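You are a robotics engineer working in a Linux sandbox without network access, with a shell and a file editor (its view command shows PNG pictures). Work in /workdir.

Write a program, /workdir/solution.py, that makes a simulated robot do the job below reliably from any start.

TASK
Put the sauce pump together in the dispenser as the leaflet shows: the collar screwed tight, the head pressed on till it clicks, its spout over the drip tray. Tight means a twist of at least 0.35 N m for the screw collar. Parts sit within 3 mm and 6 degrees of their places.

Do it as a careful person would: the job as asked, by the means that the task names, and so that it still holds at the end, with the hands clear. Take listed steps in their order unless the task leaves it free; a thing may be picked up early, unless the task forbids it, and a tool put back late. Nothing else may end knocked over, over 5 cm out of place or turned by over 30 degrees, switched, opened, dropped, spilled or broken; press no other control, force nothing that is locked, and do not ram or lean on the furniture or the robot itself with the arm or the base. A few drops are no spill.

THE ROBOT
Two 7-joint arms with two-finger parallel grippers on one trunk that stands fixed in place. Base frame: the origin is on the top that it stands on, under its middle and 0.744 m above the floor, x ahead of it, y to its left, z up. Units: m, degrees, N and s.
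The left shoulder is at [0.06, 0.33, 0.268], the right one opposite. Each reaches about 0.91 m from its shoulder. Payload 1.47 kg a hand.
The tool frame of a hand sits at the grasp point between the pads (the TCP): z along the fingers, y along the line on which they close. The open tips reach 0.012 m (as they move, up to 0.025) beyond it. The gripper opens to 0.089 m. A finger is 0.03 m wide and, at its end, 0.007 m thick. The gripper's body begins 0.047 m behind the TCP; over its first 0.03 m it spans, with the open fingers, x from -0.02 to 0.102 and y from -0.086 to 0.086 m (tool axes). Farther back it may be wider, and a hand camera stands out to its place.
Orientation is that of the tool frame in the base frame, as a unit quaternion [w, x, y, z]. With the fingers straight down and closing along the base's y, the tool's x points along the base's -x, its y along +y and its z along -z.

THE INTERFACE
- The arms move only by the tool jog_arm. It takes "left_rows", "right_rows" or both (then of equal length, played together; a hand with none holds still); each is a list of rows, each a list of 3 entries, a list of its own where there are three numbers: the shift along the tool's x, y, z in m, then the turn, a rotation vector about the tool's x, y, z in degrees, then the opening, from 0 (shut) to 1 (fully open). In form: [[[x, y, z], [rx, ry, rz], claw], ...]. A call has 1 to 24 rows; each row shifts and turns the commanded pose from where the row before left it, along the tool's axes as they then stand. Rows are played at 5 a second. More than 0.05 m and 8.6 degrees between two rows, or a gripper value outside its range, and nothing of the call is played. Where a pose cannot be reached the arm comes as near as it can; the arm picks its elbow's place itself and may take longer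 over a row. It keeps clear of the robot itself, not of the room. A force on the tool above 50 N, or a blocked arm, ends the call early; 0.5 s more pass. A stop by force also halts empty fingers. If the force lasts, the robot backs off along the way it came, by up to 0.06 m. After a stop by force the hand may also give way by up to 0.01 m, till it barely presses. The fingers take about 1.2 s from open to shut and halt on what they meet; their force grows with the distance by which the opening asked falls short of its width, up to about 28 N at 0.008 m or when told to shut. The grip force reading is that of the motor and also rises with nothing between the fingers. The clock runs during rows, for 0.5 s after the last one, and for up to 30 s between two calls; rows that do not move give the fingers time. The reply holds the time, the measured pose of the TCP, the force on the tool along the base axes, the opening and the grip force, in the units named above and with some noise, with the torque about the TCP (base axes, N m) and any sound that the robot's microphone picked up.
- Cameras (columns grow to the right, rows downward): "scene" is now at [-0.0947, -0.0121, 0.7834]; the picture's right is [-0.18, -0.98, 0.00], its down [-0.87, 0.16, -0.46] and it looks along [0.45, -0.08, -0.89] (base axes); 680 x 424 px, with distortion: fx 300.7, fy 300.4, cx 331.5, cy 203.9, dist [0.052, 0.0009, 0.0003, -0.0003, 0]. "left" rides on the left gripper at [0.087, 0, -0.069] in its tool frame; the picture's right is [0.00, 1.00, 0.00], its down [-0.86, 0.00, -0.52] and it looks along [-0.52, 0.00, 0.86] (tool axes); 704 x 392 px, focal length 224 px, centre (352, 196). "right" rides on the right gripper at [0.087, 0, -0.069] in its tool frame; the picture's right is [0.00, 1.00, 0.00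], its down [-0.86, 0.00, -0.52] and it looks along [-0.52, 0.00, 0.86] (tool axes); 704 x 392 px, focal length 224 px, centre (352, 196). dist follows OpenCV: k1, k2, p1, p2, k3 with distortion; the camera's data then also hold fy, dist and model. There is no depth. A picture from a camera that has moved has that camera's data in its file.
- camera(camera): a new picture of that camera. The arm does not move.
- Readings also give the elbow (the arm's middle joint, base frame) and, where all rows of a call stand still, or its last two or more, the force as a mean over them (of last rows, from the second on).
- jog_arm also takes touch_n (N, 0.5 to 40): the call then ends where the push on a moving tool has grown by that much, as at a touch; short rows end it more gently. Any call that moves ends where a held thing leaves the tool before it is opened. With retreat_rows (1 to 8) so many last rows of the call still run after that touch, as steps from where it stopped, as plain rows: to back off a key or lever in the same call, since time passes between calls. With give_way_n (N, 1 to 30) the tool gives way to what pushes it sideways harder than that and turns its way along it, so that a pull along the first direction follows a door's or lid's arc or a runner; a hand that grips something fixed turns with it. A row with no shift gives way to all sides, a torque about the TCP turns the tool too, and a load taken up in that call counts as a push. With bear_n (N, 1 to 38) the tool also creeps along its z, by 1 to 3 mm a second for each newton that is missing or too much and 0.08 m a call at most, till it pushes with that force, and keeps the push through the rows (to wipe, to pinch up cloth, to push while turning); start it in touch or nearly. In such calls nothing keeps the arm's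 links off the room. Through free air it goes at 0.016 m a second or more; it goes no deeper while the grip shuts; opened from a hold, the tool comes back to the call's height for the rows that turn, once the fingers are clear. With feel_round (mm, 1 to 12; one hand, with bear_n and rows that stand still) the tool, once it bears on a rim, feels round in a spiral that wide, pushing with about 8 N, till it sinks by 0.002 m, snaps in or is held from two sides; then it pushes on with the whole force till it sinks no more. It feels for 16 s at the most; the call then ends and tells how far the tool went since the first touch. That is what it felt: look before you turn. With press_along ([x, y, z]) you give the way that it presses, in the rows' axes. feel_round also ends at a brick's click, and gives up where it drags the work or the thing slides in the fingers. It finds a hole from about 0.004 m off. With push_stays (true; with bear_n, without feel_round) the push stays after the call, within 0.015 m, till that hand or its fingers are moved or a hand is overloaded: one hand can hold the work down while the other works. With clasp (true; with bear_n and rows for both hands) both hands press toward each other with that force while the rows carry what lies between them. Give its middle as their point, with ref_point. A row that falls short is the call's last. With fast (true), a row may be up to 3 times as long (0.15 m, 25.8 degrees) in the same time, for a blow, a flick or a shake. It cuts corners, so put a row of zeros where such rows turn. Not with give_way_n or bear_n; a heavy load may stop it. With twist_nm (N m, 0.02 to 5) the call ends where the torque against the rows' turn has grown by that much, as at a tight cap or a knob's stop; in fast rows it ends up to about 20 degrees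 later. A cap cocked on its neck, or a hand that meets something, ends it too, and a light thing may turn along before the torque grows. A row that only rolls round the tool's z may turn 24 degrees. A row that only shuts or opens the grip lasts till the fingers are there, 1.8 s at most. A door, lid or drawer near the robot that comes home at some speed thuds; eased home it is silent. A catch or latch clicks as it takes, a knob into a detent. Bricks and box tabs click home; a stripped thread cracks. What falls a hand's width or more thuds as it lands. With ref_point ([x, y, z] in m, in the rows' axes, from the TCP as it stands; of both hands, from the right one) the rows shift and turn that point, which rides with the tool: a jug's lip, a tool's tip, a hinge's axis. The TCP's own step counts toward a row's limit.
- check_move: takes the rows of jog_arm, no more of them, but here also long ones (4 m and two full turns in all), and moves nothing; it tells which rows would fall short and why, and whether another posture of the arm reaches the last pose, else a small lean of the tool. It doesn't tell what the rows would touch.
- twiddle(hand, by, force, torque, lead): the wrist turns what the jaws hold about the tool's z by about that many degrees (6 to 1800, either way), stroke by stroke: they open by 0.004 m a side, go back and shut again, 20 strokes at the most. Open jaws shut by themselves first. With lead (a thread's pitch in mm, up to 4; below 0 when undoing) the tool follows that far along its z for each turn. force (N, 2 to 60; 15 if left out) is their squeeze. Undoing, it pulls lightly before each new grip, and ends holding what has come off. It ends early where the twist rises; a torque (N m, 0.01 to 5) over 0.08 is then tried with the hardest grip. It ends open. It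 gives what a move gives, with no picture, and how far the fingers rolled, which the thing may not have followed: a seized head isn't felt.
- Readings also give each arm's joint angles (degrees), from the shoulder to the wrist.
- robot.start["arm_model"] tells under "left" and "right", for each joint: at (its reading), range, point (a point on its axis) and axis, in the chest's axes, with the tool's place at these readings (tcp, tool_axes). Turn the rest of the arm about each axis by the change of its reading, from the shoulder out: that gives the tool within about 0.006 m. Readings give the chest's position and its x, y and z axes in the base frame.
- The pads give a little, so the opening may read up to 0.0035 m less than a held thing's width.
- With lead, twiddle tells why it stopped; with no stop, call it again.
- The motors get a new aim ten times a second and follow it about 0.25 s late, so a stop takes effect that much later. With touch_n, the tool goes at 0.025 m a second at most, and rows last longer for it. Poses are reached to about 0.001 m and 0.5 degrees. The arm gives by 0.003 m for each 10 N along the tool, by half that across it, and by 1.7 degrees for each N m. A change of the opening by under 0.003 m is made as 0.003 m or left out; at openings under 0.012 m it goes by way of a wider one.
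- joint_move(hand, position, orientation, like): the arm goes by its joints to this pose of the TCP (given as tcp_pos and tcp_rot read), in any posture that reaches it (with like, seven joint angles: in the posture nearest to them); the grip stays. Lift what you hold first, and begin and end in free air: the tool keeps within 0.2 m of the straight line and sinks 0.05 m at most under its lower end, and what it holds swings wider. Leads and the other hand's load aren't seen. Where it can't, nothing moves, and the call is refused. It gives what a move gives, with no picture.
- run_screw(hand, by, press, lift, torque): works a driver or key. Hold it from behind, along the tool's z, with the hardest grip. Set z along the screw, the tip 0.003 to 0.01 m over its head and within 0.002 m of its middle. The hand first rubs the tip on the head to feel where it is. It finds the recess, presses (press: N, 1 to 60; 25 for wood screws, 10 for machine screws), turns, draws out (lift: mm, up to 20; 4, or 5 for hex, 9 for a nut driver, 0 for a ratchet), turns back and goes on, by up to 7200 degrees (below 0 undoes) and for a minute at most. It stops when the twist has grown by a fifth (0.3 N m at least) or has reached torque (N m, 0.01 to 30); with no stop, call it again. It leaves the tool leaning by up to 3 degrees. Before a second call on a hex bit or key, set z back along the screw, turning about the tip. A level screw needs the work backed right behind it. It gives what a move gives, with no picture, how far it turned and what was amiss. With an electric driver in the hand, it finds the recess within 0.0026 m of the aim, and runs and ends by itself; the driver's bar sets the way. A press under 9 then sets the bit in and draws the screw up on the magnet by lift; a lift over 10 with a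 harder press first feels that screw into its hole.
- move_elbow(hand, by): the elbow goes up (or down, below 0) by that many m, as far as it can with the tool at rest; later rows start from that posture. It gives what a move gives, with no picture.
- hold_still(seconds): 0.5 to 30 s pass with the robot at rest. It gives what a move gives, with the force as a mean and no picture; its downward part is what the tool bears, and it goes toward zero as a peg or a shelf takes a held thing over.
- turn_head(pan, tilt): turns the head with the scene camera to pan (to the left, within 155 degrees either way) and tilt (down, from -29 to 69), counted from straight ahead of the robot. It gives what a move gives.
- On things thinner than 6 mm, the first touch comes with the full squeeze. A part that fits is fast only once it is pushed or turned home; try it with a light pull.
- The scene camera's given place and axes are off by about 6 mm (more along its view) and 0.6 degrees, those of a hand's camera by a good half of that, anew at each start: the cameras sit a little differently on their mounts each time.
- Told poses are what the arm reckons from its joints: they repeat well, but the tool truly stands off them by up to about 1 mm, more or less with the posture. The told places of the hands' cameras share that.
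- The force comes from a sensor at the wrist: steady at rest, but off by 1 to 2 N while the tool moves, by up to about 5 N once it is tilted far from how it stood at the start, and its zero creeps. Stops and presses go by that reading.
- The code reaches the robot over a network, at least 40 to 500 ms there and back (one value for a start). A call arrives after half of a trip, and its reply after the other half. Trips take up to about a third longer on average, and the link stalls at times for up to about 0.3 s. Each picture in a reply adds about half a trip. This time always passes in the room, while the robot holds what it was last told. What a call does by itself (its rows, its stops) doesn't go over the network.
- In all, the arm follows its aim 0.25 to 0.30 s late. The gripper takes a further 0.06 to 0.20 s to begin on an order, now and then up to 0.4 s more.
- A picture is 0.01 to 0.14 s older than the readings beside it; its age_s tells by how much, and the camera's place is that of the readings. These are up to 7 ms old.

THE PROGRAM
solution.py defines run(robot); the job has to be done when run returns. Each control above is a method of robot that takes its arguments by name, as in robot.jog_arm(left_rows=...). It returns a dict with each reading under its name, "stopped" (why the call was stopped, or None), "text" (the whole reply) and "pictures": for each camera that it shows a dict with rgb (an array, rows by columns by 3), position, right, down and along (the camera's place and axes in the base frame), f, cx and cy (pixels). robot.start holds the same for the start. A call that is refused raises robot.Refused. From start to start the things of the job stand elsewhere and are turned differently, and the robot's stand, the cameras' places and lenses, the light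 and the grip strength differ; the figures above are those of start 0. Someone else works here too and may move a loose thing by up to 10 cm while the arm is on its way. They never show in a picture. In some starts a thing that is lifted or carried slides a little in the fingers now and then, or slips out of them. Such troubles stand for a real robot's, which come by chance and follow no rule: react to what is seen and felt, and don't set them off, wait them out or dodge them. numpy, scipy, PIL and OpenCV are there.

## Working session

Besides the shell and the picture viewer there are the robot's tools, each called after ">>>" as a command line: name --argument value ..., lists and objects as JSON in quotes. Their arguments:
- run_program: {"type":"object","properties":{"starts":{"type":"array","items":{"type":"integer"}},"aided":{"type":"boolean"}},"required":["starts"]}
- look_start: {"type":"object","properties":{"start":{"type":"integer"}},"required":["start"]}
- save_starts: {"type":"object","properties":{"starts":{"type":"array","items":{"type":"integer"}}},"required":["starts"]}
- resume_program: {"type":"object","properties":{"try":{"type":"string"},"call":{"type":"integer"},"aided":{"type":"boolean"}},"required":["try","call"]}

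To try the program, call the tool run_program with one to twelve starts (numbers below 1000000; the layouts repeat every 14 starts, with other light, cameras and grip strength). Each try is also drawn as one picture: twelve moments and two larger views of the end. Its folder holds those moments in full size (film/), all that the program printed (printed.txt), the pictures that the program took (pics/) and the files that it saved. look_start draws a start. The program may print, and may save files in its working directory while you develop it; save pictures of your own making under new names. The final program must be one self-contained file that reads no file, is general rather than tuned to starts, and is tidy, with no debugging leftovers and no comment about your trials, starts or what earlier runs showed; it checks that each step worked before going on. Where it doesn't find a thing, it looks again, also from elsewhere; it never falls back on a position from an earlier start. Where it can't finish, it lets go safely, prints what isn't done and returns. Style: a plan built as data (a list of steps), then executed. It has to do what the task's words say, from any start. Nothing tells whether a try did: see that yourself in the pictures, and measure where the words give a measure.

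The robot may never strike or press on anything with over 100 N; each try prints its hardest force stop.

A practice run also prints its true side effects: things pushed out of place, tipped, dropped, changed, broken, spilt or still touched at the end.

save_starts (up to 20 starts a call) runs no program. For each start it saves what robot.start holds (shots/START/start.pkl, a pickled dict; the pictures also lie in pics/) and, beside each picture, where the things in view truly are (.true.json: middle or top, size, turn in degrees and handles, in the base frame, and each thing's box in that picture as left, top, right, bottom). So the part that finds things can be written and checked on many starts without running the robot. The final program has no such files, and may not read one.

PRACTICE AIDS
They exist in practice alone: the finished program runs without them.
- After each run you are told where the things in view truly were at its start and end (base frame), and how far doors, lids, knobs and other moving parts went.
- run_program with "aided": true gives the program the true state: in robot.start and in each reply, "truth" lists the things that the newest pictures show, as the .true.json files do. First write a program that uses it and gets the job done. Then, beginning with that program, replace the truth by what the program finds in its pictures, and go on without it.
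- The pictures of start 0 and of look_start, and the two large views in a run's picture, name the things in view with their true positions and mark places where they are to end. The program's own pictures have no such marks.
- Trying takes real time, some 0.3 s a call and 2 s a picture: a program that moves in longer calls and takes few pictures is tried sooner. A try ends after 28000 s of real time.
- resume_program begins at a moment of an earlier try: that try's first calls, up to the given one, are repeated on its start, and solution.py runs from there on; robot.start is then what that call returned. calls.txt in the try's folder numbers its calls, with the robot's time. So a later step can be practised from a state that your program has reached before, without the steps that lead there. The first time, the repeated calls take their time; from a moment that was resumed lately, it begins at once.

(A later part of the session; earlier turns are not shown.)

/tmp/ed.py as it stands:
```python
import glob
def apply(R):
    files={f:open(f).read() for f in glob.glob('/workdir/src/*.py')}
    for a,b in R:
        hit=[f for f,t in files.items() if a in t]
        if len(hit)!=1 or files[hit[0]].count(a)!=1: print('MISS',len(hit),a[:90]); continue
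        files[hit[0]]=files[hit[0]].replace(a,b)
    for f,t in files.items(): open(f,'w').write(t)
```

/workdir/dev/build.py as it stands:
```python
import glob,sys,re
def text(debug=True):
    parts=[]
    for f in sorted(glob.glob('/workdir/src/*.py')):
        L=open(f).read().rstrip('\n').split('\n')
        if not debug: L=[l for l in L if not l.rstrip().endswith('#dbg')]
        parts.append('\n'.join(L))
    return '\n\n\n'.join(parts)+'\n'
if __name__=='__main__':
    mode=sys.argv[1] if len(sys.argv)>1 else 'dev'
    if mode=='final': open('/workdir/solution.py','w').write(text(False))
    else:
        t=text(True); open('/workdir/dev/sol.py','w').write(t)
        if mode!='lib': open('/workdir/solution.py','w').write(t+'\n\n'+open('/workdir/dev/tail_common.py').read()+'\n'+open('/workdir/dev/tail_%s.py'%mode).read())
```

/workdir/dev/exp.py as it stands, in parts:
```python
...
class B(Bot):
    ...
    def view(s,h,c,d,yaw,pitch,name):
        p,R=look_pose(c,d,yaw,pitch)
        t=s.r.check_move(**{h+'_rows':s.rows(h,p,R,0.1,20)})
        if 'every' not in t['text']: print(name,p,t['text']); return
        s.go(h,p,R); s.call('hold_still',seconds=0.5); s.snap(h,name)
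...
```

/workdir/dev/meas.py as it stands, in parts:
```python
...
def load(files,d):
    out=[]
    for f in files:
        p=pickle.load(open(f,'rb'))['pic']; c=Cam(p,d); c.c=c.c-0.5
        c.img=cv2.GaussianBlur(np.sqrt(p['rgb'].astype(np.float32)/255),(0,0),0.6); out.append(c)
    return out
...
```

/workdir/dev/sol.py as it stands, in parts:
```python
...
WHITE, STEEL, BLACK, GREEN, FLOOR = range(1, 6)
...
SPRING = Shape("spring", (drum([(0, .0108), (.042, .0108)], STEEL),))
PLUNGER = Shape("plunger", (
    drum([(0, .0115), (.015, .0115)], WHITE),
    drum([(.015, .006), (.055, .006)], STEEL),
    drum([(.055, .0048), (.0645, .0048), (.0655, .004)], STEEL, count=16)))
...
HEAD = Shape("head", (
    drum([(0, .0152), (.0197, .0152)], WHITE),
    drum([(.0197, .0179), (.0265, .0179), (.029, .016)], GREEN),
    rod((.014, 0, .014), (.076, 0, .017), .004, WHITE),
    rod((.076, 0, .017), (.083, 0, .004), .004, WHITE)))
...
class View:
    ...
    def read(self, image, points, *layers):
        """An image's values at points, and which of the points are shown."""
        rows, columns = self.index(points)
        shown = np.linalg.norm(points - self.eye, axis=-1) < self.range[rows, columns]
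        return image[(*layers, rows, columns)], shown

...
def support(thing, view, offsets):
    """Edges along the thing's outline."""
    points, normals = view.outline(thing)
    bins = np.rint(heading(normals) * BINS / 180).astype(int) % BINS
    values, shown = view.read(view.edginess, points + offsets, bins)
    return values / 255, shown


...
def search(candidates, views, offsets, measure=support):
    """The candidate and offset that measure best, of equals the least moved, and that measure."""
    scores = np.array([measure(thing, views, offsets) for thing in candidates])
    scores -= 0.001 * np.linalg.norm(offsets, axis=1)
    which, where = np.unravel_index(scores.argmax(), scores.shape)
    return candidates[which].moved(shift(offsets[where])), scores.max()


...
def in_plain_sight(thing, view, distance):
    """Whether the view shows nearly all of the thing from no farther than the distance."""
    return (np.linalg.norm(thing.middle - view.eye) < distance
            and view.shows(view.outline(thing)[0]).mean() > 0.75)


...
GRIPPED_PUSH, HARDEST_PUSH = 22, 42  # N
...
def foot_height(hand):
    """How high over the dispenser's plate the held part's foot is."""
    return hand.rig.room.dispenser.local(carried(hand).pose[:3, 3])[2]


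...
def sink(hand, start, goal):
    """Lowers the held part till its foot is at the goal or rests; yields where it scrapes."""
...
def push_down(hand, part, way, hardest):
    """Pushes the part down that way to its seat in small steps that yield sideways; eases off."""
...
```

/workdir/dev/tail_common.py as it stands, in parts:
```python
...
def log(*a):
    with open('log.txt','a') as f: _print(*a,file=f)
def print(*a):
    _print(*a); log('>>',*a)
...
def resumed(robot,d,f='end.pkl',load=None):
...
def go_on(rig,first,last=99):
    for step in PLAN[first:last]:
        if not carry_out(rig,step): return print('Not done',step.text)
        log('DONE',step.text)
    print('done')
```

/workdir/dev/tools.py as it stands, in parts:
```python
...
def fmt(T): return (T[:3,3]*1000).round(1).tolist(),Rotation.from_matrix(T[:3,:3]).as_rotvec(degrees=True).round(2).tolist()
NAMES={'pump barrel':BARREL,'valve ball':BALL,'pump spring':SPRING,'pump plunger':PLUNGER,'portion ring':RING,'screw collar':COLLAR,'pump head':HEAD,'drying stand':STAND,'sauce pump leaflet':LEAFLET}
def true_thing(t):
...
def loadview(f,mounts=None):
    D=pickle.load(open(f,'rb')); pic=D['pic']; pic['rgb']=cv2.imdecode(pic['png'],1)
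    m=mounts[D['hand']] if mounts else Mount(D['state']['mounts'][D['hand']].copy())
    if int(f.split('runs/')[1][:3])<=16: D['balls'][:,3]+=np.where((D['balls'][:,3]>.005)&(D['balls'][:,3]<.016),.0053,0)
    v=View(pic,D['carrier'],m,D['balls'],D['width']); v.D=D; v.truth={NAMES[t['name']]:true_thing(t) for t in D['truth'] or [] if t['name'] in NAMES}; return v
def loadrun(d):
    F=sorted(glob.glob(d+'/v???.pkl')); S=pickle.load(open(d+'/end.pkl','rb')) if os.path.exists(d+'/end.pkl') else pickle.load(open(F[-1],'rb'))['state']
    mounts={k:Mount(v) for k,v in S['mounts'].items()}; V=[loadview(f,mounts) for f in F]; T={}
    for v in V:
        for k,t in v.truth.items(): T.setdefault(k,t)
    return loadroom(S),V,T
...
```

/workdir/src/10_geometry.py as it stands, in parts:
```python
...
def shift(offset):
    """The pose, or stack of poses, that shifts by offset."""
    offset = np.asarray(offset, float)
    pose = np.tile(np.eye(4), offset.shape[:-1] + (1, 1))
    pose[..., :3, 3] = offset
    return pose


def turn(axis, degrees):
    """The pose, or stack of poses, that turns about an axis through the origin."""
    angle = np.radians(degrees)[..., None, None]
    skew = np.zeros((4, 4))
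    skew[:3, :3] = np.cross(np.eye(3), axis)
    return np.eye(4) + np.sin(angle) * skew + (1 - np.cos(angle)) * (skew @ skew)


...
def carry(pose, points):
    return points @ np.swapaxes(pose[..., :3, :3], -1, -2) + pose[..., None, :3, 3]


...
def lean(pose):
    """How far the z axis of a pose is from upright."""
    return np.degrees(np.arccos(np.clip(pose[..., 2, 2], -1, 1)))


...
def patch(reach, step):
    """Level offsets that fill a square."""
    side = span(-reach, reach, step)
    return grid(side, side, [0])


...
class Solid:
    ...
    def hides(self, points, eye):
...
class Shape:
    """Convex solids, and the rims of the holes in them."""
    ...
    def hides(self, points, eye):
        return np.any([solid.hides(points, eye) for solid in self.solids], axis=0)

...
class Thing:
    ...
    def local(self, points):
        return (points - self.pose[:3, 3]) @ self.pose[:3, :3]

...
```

```bash
cd /workdir; for r in 02 030 033 034 035 036 037 04; do echo -n "$r: "; grep -h "inspect spring" runs/$r*/log.txt | awk '{print $3}' | sort -n | head -5 | tr '\n' ' '; echo; done; grep -c "inspect spring" runs/0[2-4]*/log.txt | awk -F: '$2>2' | tr '\n' ' '
```

```text
02: -0.31 -0.31 -0.3 -0.28 -0.28 
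030: 0.43 0.45 0.48 0.59 
033: 0.46 0.47 0.49 0.58 0.61 
034: 0.16 0.32 0.38 0.39 0.42 
035: 0.2 0.59 
036: 0.33 0.65 
037: 0.16 0.4 0.44 0.45 0.46 
04: 0.11 0.18 0.22 0.26 0.34 
runs/022_start112/log.txt:18 runs/022_start113/log.txt:18 runs/022_start114/log.txt:18 runs/022_start115/log.txt:18 runs/022_start117/log.txt:18 runs/023_start132/log.txt:18 
```

```bash
cd /workdir; cat > /tmp/e4.py <<'E'
import sys; sys.path.insert(0,'/tmp')
from ed import apply
apply([
('''        sink(hand, above, goal)
''','''        sink(hand, above, goal)
        if part.shape is HEAD:  # it fits so closely that only a push shows it to be on the stem
            push_down(hand, part, foot_height(hand) - part.seat, LIGHT_PUSH)
'''),
('GRIPPED_PUSH, HARDEST_PUSH = 22, 42  # N','LIGHT_PUSH, GRIPPED_PUSH, HARDEST_PUSH = 11, 22, 42  # N'),
('''    if part.shape in (PLUNGER, HEAD):
''','''    if part.shape is PLUNGER or (part.shape is HEAD and not rig.clicked):
'''),
('engaged=.174','engaged=.169'),
('BALL: .18, SPRING','BALL: .26, SPRING'),
])
E
python /tmp/e4.py; cat > dev/t79.py <<'E'
# likeness of heads in all ways of resting: edges, green share by several rules
from tools import *
def green(rule):
    @evidence
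    def m(thing, view, offsets):
        solid = next(s for s in thing.shape.solids if s.colour == GREEN)
        if rule=='core': P=carry(thing.pose, solid.core)
        else:
            P=carry(thing.pose, solid.middle+rule*(solid.corners-solid.middle))
            rest=Thing(Shape('r',tuple(s for s in thing.shape.solids if s is not solid)),thing.pose)
            P=P[~rest.hides(P,view.eye)]
        return view.read(view.greenness, P + offsets)
    return m
R={}
for d in sorted(glob.glob('runs/0[3-4]*')):
    if not os.path.exists(d+'/log.txt') or ('lean 180' not in open(d+'/log.txt').read() and 'sought head 180' not in open(d+'/log.txt').read()): continue
    for f in sorted(glob.glob(d+'/v???.pkl')):
        D=pickle.load(open(f,'rb')); t=[t for t in D['truth'] or [] if t['name']=='pump head' and t['tilt']>170]
        if not t or D['load']: continue
        t=t[0]; v=loadview(f); c=np.array(t['centre']); best=None
        for s in (90,-90):
            A=turn(Z,t['yaw']+s); T=Thing(HEAD,shift(c-.0345*A[:3,0]+.0145*Z)@A@turn(X,180))
            if not in_plain_sight(T,v,.36): continue
            T,e=search([T],[v],patch(.002,.0005))
            if best is None or e>best[1]: best=T,e
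        if best and best[1]>.25: R.setdefault(d,[]).append([support(best[0],[v],strictness=.6)[0]]+[green(r)(best[0],[v])[0] for r in ('core',.9,.97)])
for d,r in R.items(): print(d,len(r),np.quantile(r,.1,axis=0).round(2),np.median(r,axis=0).round(2))
E
python dev/t79.py; grep -n "def core" -A8 src/10_geometry.py; grep -n "def hides" -A14 src/10_geometry.py
```

```text
runs/030_start171 2 [0.48 0.23 0.79 0.51] [0.5  0.29 0.8  0.63]
runs/033_start169 6 [0.43 0.19 0.74 0.5 ] [0.47 0.35 0.78 0.58]
runs/043_start275 36 [0.41 0.16 0.31 0.14] [0.52 0.21 0.57 0.36]
106:    def hides(self, points, eye):
107-        outside = points @ self.planes[:, :3].T + self.planes[:, 3] + 3e-4
108-        rate = (eye - points) @ self.planes[:, :3].T
109-        crossing = -outside / np.where(abs(rate) < 1e-12, 1e-12, rate)
110-        enter = np.where(rate < 0, crossing, 0).max(1)
111-        leave = np.where(rate >= 0, crossing, 1).min(1)
112-        return np.maximum(enter, 0) < np.minimum(leave, 1)
113-
114-
115-def box(xs, ys, zs, colour=None, spacing=0.008):
116-    return Solid(grid(xs, ys, zs), colour, spacing)
117-
118-
119-def circle(z, radius, count=32):
120-    angle = np.arange(count) * 2 * np.pi / count
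--
146:    def hides(self, points, eye):
147-        return np.any([solid.hides(points, eye) for solid in self.solids], axis=0)
148-
149-    def outline(self, eye):
150-        pieces = [solid.outline(eye) for solid in self.solids]
151-        pieces += [(points, unit(np.cross(Z, points))) for points in self.rims]
152-        points, tangents = (np.vstack(column) for column in zip(*pieces))
153-        seen = ~self.hides(points, eye)
154-        return points[seen], tangents[seen]
155-
156-
157-@dataclass(eq=False)
158-class Thing:
159-    shape: Shape
160-    pose: np.ndarray
--
180:    def hides(self, points, eye):
181-        return self.shape.hides(self.local(points), self.local(eye))
182-
183-    def distance(self, points, horizon=0.12):
184-        """Distance of points from the thing, told no farther than the horizon."""
185-        local = self.local(points)
186-        distance = np.full(points.shape[:-1], horizon)
187-        for solid in self.shape.solids:
188-            near = ((local - solid.middle) ** 2).sum(-1) < (solid.radius + horizon) ** 2
189-            distance[near] = np.minimum(distance[near], solid.distance(local[near]))
190-        return distance
```

```bash
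cd /workdir; grep -n "core" src/10_geometry.py; cat > /tmp/e5.py <<'E'
import sys; sys.path.insert(0,'/tmp')
from ed import apply
apply([
('''    """Green on the thing's green solid."""
    solid = next(solid for solid in thing.shape.solids if solid.colour == GREEN)
    return view.read(view.greenness, carry(thing.pose, solid.core) + offsets)
''','''    """Green on the thing's green solid; of an upturned head, on what shows of its rim."""
    solid = next(solid for solid in thing.shape.solids if solid.colour == GREEN)
    points, first = solid.core, thing.shape.solids[0]
    if solid is not first and lean(thing.pose) > 135:
        rim = 0.9 * solid.corners + 0.1 * solid.middle
        points = rim[~first.hides(rim, thing.local(view.eye))]
    return view.read(view.greenness, carry(thing.pose, points) + offsets)
'''),
])
E
python /tmp/e5.py; grep -n "picture\|lost at" runs/043_start272/log.txt | grep -B1 "lost at"; grep -n "picture\|lost at" runs/043_start275/log.txt | grep -A1 -B1 "lost at";  awk '$2>178&&$2<200' runs/043_start272/calls.txt | tr '\n' ';'; echo; awk '$2>425&&$2<440' runs/043_start275/calls.txt | tr '\n' ';'
```

```text
91:        self.core = self.middle + 0.8 * (corners - self.middle)
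141:   picture 21 right grip spring t=189 cpu=51
145:   lost at [0.2048 0.2228 0.1013] stopped (right hand): the held thing left the tool; the commanded pose is now the measured one 0.0
286:   picture 41 right grip head t=420 cpu=59
288:   lost at [0.1066 0.0102 0.1146] stopped in row 4 (right hand): the held thing left the tool; the commanded pose is now the measured one 0.0
291:   picture 42 right grip head t=428 cpu=60
102 180.1 s joint_move;103 181.0 s jog_arm;104 181.1 s camera;105 182.7 s jog_arm;106 183.6 s jog_arm;107 183.8 s camera;108 184.9 s jog_arm;109 186.4 s jog_arm;110 187.7 s jog_arm;111 188.6 s jog_arm;112 188.8 s camera;113 190.1 s jog_arm;114 191.6 s jog_arm;115 192.8 s joint_move;116 195.7 s joint_move;117 196.6 s jog_arm;118 196.8 s camera;119 199.7 s joint_move;
278 426.6 s joint_move;279 427.5 s jog_arm;280 427.6 s camera;281 432.5 s joint_move;282 433.4 s jog_arm;283 433.5 s camera;
```

```bash
cd /workdir; awk '$2>362&&$2<366' runs/043_start269/calls.txt | tr '\n' ';';  awk '$2>419&&$2<427' runs/043_start275/calls.txt | tr '\n' ';'; cat > dev/tail_res.py <<'E'
def run(robot):
    t=robot.start['time']
    if t<200:
        rig=resumed(robot,'runs/043_start272','v022.pkl'); rig.room.lost[SPRING]=np.array([.2,.22,.1]); go_on(rig,8,9)
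    elif t<400:
        rig=resumed(robot,'runs/043_start269','s08.pkl'); go_on(rig,12)
    else:
        rig=resumed(robot,'runs/043_start275','v042.pkl'); rig.room.lost[HEAD]=np.array([.1066,.01,.11]); go_on(rig,12)
E
python dev/build.py res
```

```text
259 362.6 s jog_arm;260 363.6 s joint_move;261 364.4 s jog_arm;262 364.4 s camera;263 365.9 s jog_arm;273 419.7 s jog_arm;274 420.5 s jog_arm;275 420.7 s camera;276 421.8 s jog_arm;277 423.4 s jog_arm;278 426.6 s joint_move;
```

>>> resume_program --try "043_start272" --call 115 --aided true

```text
start 272: the program ran to its end; ended at 769 s after 288 calls; force stops 0; side effects: none; picture: runs/048_start272/film.png
truly, at the start (base frame, m): pump barrel middle [0.584, 0.22, 0.046], turned 135.0 degrees; valve ball middle [0.647, 0.403, 0.0], turned 126.0 degrees; pump spring middle [0.205, 0.223, 0.003], turned 53.0 degrees; pump plunger middle [0.12, 0.097, 0.025], turned -47.0 degrees; portion ring middle [0.359, 0.318, 0.0], turned -147.0 degrees; screw collar middle [0.06, -0.16, 0.007], turned 30.0 degrees; pump head middle [0.026, 0.133, 0.007], turned -106.0 degrees; sauce pump leaflet middle [0.573, -0.039, 0.125], turned -127.0 degrees; drying stand middle [0.523, 0.291, 0.024], turned -147.0 degrees
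truly, at the end (base frame, m): pump barrel middle [0.335, 0.128, 0.066], turned 109.0 degrees; valve ball middle [0.335, 0.128, 0.051], turned 74.0 degrees; pump spring middle [0.336, 0.127, 0.081], turned 103.0 degrees; pump plunger middle [0.12, 0.097, 0.025], turned -47.0 degrees; portion ring middle [0.359, 0.318, 0.0], turned -147.0 degrees; screw collar middle [0.06, -0.16, 0.007], turned 30.0 degrees; pump head middle [0.026, 0.133, 0.007], turned -106.0 degrees; sauce pump leaflet middle [0.573, -0.039, 0.125], turned -127.0 degrees; drying stand middle [0.523, 0.291, 0.024], turned -147.0 degrees
Trying to put the spring into the barrel: the right arm was held up.
Trying to put the spring into the barrel: the right arm was held up.
Trying to put the spring into the barrel: the right arm was held up.
Trying to put the spring into the barrel: the left arm was held up.
done
```

>>> resume_program --try "043_start275" --call 278 --aided true

```text
start 275: the program ran to its end; ended at 565 s after 102 calls; force stops 0; side effects: none; picture: runs/049_start275/film.png
truly, at the start (base frame, m): pump barrel middle [0.306, 0.258, 0.061], turned 32.0 degrees; valve ball middle [0.366, 0.43, 0.007], turned -65.0 degrees; pump spring middle [0.451, 0.276, 0.021], turned -69.0 degrees; pump plunger middle [-0.099, -0.116, 0.032], turned -71.0 degrees; portion ring middle [0.064, 0.221, 0.007], turned -55.0 degrees; screw collar middle [0.203, 0.35, 0.014], turned 158.0 degrees; pump head middle [0.125, -0.02, 0.014], turned 31.0 degrees; sauce pump leaflet middle [0.501, 0.031, 0.132], turned -139.0 degrees; drying stand middle [0.39, 0.318, 0.031], turned -130.0 degrees
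truly, at the end (base frame, m): portion ring middle [0.244, 0.145, 0.138], turned 22.0 degrees; screw collar middle [0.244, 0.145, 0.117], turned 27.0 degrees; pump head middle [0.219, 0.17, 0.176], turned -133.0 degrees
Trying to press the head on till it clicks: the head has slipped out of the fingers.
done
```

```bash
cd /workdir; ls; cat dev/tail_res.py; wc -l src/*.py; cat dev/build.py
```

```text
dev
pics
runs
shots
solution.py
src
start0
v
def run(robot):
    t=robot.start['time']
    if t<200:
        rig=resumed(robot,'runs/043_start272','v022.pkl'); rig.room.lost[SPRING]=np.array([.2,.22,.1]); go_on(rig,8,9)
    elif t<400:
        rig=resumed(robot,'runs/043_start269','s08.pkl'); go_on(rig,12)
    else:
        rig=resumed(robot,'runs/043_start275','v042.pkl'); rig.room.lost[HEAD]=np.array([.1066,.01,.11]); go_on(rig,12)
    21 src/00_head.py
   190 src/10_geometry.py
    72 src/20_shapes.py
   346 src/30_vision.py
   159 src/40_body.py
   113 src/50_room.py
   315 src/60_motion.py
   347 src/70_errands.py
   163 src/72_finding.py
   100 src/75_survey.py
   107 src/80_handling.py
   302 src/85_pump.py
   217 src/90_plan.py
  2452 total
import glob,sys,re
def text(debug=True):
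    parts=[]
    for f in sorted(glob.glob('/workdir/src/*.py')):
        L=open(f).read().rstrip('\n').split('\n')
        if not debug: L=[l for l in L if not l.rstrip().endswith('#dbg')]
        parts.append('\n'.join(L))
    return '\n\n\n'.join(parts)+'\n'
if __name__=='__main__':
    mode=sys.argv[1] if len(sys.argv)>1 else 'dev'
    if mode=='final': open('/workdir/solution.py','w').write(text(False))
    else:
        t=text(True); open('/workdir/dev/sol.py','w').write(t)
        if mode!='lib': open('/workdir/solution.py','w').write(t+'\n\n'+open('/workdir/dev/tail_common.py').read()+'\n'+open('/workdir/dev/tail_%s.py'%mode).read())
```

>>> resume_program --try "043_start269" --call 262 --aided true

```text
start 269: the program ran to its end; ended at 449 s after 79 calls; force stops 0; side effects: none; picture: runs/050_start269/film.png
truly, at the start (base frame, m): pump barrel middle [0.252, -0.211, 0.044], turned -60.0 degrees; pump spring middle [0.551, -0.18, 0.011], turned 118.0 degrees; pump plunger middle [0.47, -0.092, 0.023], turned -166.0 degrees; portion ring middle [0.419, -0.477, -0.003], turned -17.0 degrees; screw collar middle [0.327, -0.387, 0.004], turned 115.0 degrees; pump head middle [0.652, -0.255, 0.005], turned 124.0 degrees; sauce pump leaflet middle [0.545, 0.081, 0.123], turned -41.0 degrees; drying stand middle [0.19, -0.088, 0.021], turned -37.0 degrees
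truly, at the end (base frame, m): pump barrel middle [0.407, -0.207, 0.064], turned -37.0 degrees; pump spring middle [0.407, -0.206, 0.078], turned 130.0 degrees; pump plunger middle [0.407, -0.207, 0.131], turned -173.0 degrees; portion ring middle [0.408, -0.207, 0.128], turned 35.0 degrees; screw collar middle [0.407, -0.206, 0.107], turned -20.0 degrees; pump head middle [0.386, -0.234, 0.167], turned -38.0 degrees
done
```

```bash
cd /workdir; cat runs/050_start269/printed.txt; cut -c1-220 runs/050_start269/log.txt | tail -70
```

```text
done
   glide [-0.3 -0.8 14.6] off [-1.1  0.6 -0.8] [-0.1 -0.1  0.3] F [-0.4 -0.2  0.2] q [  5.  34.   1. 105.  -1.  41. -48.]  
   gripped head 0.0356 26.9 [-0.5  0.   0.1]
   picture 2 right grip head t=379 cpu=3
   glide [ -0.   0. -12.] off [ 0.3 -0.4  0.4] [ 0.  0. -0.] F [-0.6 -0.4 -0.2] q [  5.  32.   1. 105.  -1.  43. -48.]  
   glide [ -0.1   0.2 -88. ] off [-0.8  0.6 -0.2] [ 0.1  0.2 -0. ] F [-0.4 -0.2 -0.5] q [  4.  24.   2. 102.  -1.  54. -48.]  
   travel right [ 12.   2.   1. 119.  -0.  59.  39.] [ 4.1  0.2 -4.3 -0.3  0.4  0.4 -0.5] None
   travel right [ 20. -19.   0. 135.  -0.  64. 127.] [-0.7  0.1  0.6  0.   0.2  0.1 -0.1] None
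   picture 3 right hand head t=387 cpu=3
   in hand ('err', [-0.9, -0.3, 1.3], 'lean 0.1/0', 'yaw 1') 0.0356
   dispenser [-0.4 -1.3  0.4] [0.4063]
   glide [ 1.3  0.2 25.8] off [-0.   0.5  0.1] [-0.1  0.  -0.2] F [-0.3 -0.2  0. ] q [ 19. -18.   1. 139.   0.  60. 126.]  
   glide [ 0.4 -0.2 17.6] off [-0.  -0.  12.6] [-0.1  0.1  0.3] F [-0.4  0.   0.6] q [ 19. -18.   1. 139.   0.  58. 126.] stopped in row 1 (right hand): the force on the tool changed 
   push [ 0.  0. -2.] 0.0 of 0.0106 [-1.3 -0.8  3.8] [ 0.04 -0.01  0.01] [0.2 0. ] 0.0 None 
   push [-0.6 -0.3 -4. ] 0.0 of 0.0106 [-0.4  0.   6.7] [ 0.08 -0.02  0.  ] [ 0.1 -0.1] 0.2 None 
   push [-0.8 -0.3 -6. ] 0.0002 of 0.0106 [-2.  -2.  10.4] [0.03 0.01 0.  ] [0.6 0.5] 0.1 None 
   push [-1.8 -1.3 -8. ] 0.0002 of 0.0106 [-1.3  0.2 13.3] [0.06 0.02 0.  ] [0.5 0.3] 0.5 None 
   lowered to 0.1705 of 0.158 0.169
   glide [ 0.  0. -4.] off [-0.2 -0.1  0. ] [-0.  -0.2 -0. ] F [-0.4 -0.2 -0.1] q [ 18. -18.   1. 139.   0.  59. 126.]  
   glide [-0.3 -1.1 -1. ] off [-0.   0.8 -0.2] [-0.1 -0.1  0.2] F [-0.2 -0.3 -0.2] q [ 18. -18.   1. 138.   0.  59. 126.]  
   glide [ 0.7 -0.2 17.3] off [-0.2  0.8 10.6] [ 0.3 -0.1 -0.2] F [-0.9 -0.4  0.3] q [ 18. -18.   1. 140.   1.  58. 126.] stopped in row 1 (right hand): the force on the tool changed 
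   push [ 0.  0. -2.] -0.0003 of 0.0086 [-0.6  1.7  3. ] [ 0.06 -0.02 -0.01] [ 0.5 -0.2] 0.6 None 
   push [-0.4  0.7 -4. ] 0.001 of 0.0086 [-0.8 -0.4  4.6] [ 0.   -0.07  0.  ] [0.5 0.1] 0.7 None 
   push [-0.9  0.6 -6. ] 0.0012 of 0.0086 [-1.   0.3  6.4] [ 0.02 -0.05  0.  ] [0.5 0.1] 0.7 None 
   push [-1.5  0.6 -8. ] 0.0017 of 0.0086 [-2.3  0.1  9.6] [ 0.02 -0.02  0.  ] [0.4 0.2] 0.7 None 
   push [ -2.5   0.6 -10. ] 0.0032 of 0.0086 [-1.6 -1.1 10.4] [ 0.   -0.04 -0.01] [0.  0.4] 0.7 None 
   push [ -3.2   0.  -12. ] 0.0035 of 0.0086 [ 0.4  0.  12.1] [ 0.02 -0.09  0.  ] [-0.3  0.4] 0.7 None 
   lowered to 0.1651 of 0.158 0.169
   push [ 0.  0. -2.] 0.0 of 0.0051 [-2.2 -2.1  4.2] [ 0.05 -0.03 -0.01] [0.1 0.1] 0.3 None 
   push [-0.9 -0.9 -4. ] 0.0 of 0.0051 [-3.1 -1.1  7.4] [0.1  0.03 0.  ] [0.3 0. ] 0.4 None 
   push [-2.3 -1.3 -6. ] -0.0001 of 0.0051 [-0.4 -0.4  9.2] [ 0.06 -0.07  0.  ] [-0.2 -0.3] 0.5 None 
   push [-2.3 -1.4 -8. ] 0.0 of 0.0051 [-1.5 -0.9 12.8] [ 0.04 -0.02 -0.01] [-0.2 -0.3] 0.5 None 
   push [ -2.9  -1.6 -10. ] 0.0002 of 0.0051 [-1.9 -1.1 14.2] [0.05 0.01 0.  ] [-0.1 -0.3] 0.6 None 
   push [ -3.6  -2.  -12. ] 0.0007 of 0.0051 [-1.1 -0.4 17. ] [ 0.08 -0.03  0.  ] [-0.1 -0.5] 0.8 None 
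   push [ -4.  -2. -14.] 0.0012 of 0.0051 [-2.7 -0.9 20.3] [ 0.05  0.04 -0.01] [ 0.  -0.5] 0.9 None 
   push [ -5.1  -2.2 -16. ] 0.0015 of 0.0051 [-2.2 -1.5 22.2] [-0.01 -0.01 -0.01] [ 0.1 -0.4] 1.0 None 
   glide [ -0.1   0.1 -37.4] off [ 0.1 -0.2  0.4] [0. 0. 0.] F [-0.1  0.   0. ] q [ 18. -19.   2. 136.   1.  64. 126.]  
   travel right [ 19. -20.   0. 133.  -0.  67. 116.] [-0.6 -0.   0.4 -0.1  0.4  0.1 -0.2] None
   picture 4 right check head t=416 cpu=3
   dispenser [-0.2  0.  -0. ] [0.4446]
   inspect head 0.4 ([0.0, -0.0, 4.0], [-0.0, -0.0, 0.0]) ('err', [-0.1, 0.5, -1.7], 'lean 0.0/1', 'yaw 1')
   travel right [ 19. -20.   0. 133.  -0.  67. -49.] [ 1.6 -0.1 -1.4  0.  -0.6 -0.1  0.7] None
   picture 5 right check head t=423 cpu=5
   dispenser [-0.7  1.   0.1] [0.4216]
   inspect head 0.48 ([-0.5, 1.9, 5.5], [0.0, 0.0, -2.0]) ('err', [0.1, 1.5, -0.2], 'lean 0.0/1', 'yaw -1')
   travel right [ 20. -21.   0. 132.  -0.  69. -48.] [ 1.5 -0.1 -1.2  0.1 -0.5 -0.2  0.6] None
   picture 6 right over pump t=429 cpu=8
   dispenser [-0.   0.1  0. ] [0.411]
   glide [-0.2 -0.3 42. ] off [-0.5 -0.3  0.3] [-0.1 -0.1  0. ] F [-0.5 -0.2  0.4] q [ 21. -19.  -1. 138.  -0.  62. -48.]  
   glide [0.4 0.3 8.3] off [-0.6 -0.4 -0.5] [-0.1 -0.1  0. ] F [-0.3  0.   0.1] q [ 21. -19.  -1. 138.  -0.  60. -48.]  
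   push [ 0.  0. -2.] 0.0014 of 0.0073 [0.  0.  1.2] [ 0.04 -0.07  0.  ] [0.4 0.1] 0.1 None 
   push [-0.1 -0.  -4. ] 0.0015 of 0.0073 [ 0.  -0.2  3.9] [-0.02 -0.02 -0.01] [0.7 0.2] 0.4 None 
   push [-0.4 -0.2 -6. ] 0.0014 of 0.0073 [-2.1 -0.9  8.3] [-0.05  0.07  0.  ] [1.  0.4] 0.3 None 
   push [-1.5 -0.7 -8. ] 0.0014 of 0.0073 [-0.4 -0.8 10.4] [-0.04  0.02  0.  ] [0.7 0.3] 0.3 None 
   push [ -1.9  -1.1 -10. ] 0.0014 of 0.0073 [-1.6 -1.2 13.9] [-0.08  0.06 -0.01] [0.6 0.4] 0.3 None 
   push [ -2.8  -1.7 -12. ] 0.0015 of 0.0073 [-2.7 -0.2 17.1] [-0.04  0.09  0.01] [0.8 0.3] 0.5 None 
   push [ -4.1  -1.9 -14. ] 0.0018 of 0.0073 [-0.5  0.1 19.3] [0.04 0.   0.  ] [0.1 0. ] 0.9 None 
   push [ -4.4  -1.8 -16. ] 0.0018 of 0.0073 [-2.7  0.1 23.3] [0.01 0.07 0.  ] [ 0.3 -0.1] 0.9 None 
   push [ -5.5  -1.8 -18. ] 0.0022 of 0.0073 [-1.6 -0.9 25.8] [-0.03 -0.02 -0.01] [-0.3  0.2] 1.0 None 
   HEARD snap
   push [ -6.1  -2.2 -20. ] 0.0065 of 0.0073 [-0.1  0.5 20.7] [ 0.04 -0.03 -0.01] [-1.5 -0.1] 0.9 None 
   glide [  0.2  -0.3 -56.2] off [-0.3 -0.1 -0.5] [-0.1  0.1  0. ] F [-0.1  0.  -0.1] q [ 21. -21.  -1. 132.  -0.  69. -48.]  
   travel right [ 20. -20.   0. 134.  -0.  67. -48.] [ 1.3  0.  -1.1 -0.  -0.4 -0.1  0.5] None
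   picture 7 right check head t=445 cpu=8
   dispenser [-0.   0.5  0.3] [0.4123]
   inspect head 0.52 ([-0.3, 1.0, 0.5], [0.0, -0.0, -2.0]) ('err', [0.2, 1.5, 0.1], 'lean 0.0/1', 'yaw -1')
DONE press the head on till it clicks
DONE point the spout over the drip tray
   travel right [ 20. -30.   0. 110.   0. 100. -48.] [ 0.9 -0.3 -0.5  0.2 -0.3 -0.3  0.3] None
DONE take the hands clear
>> done
```

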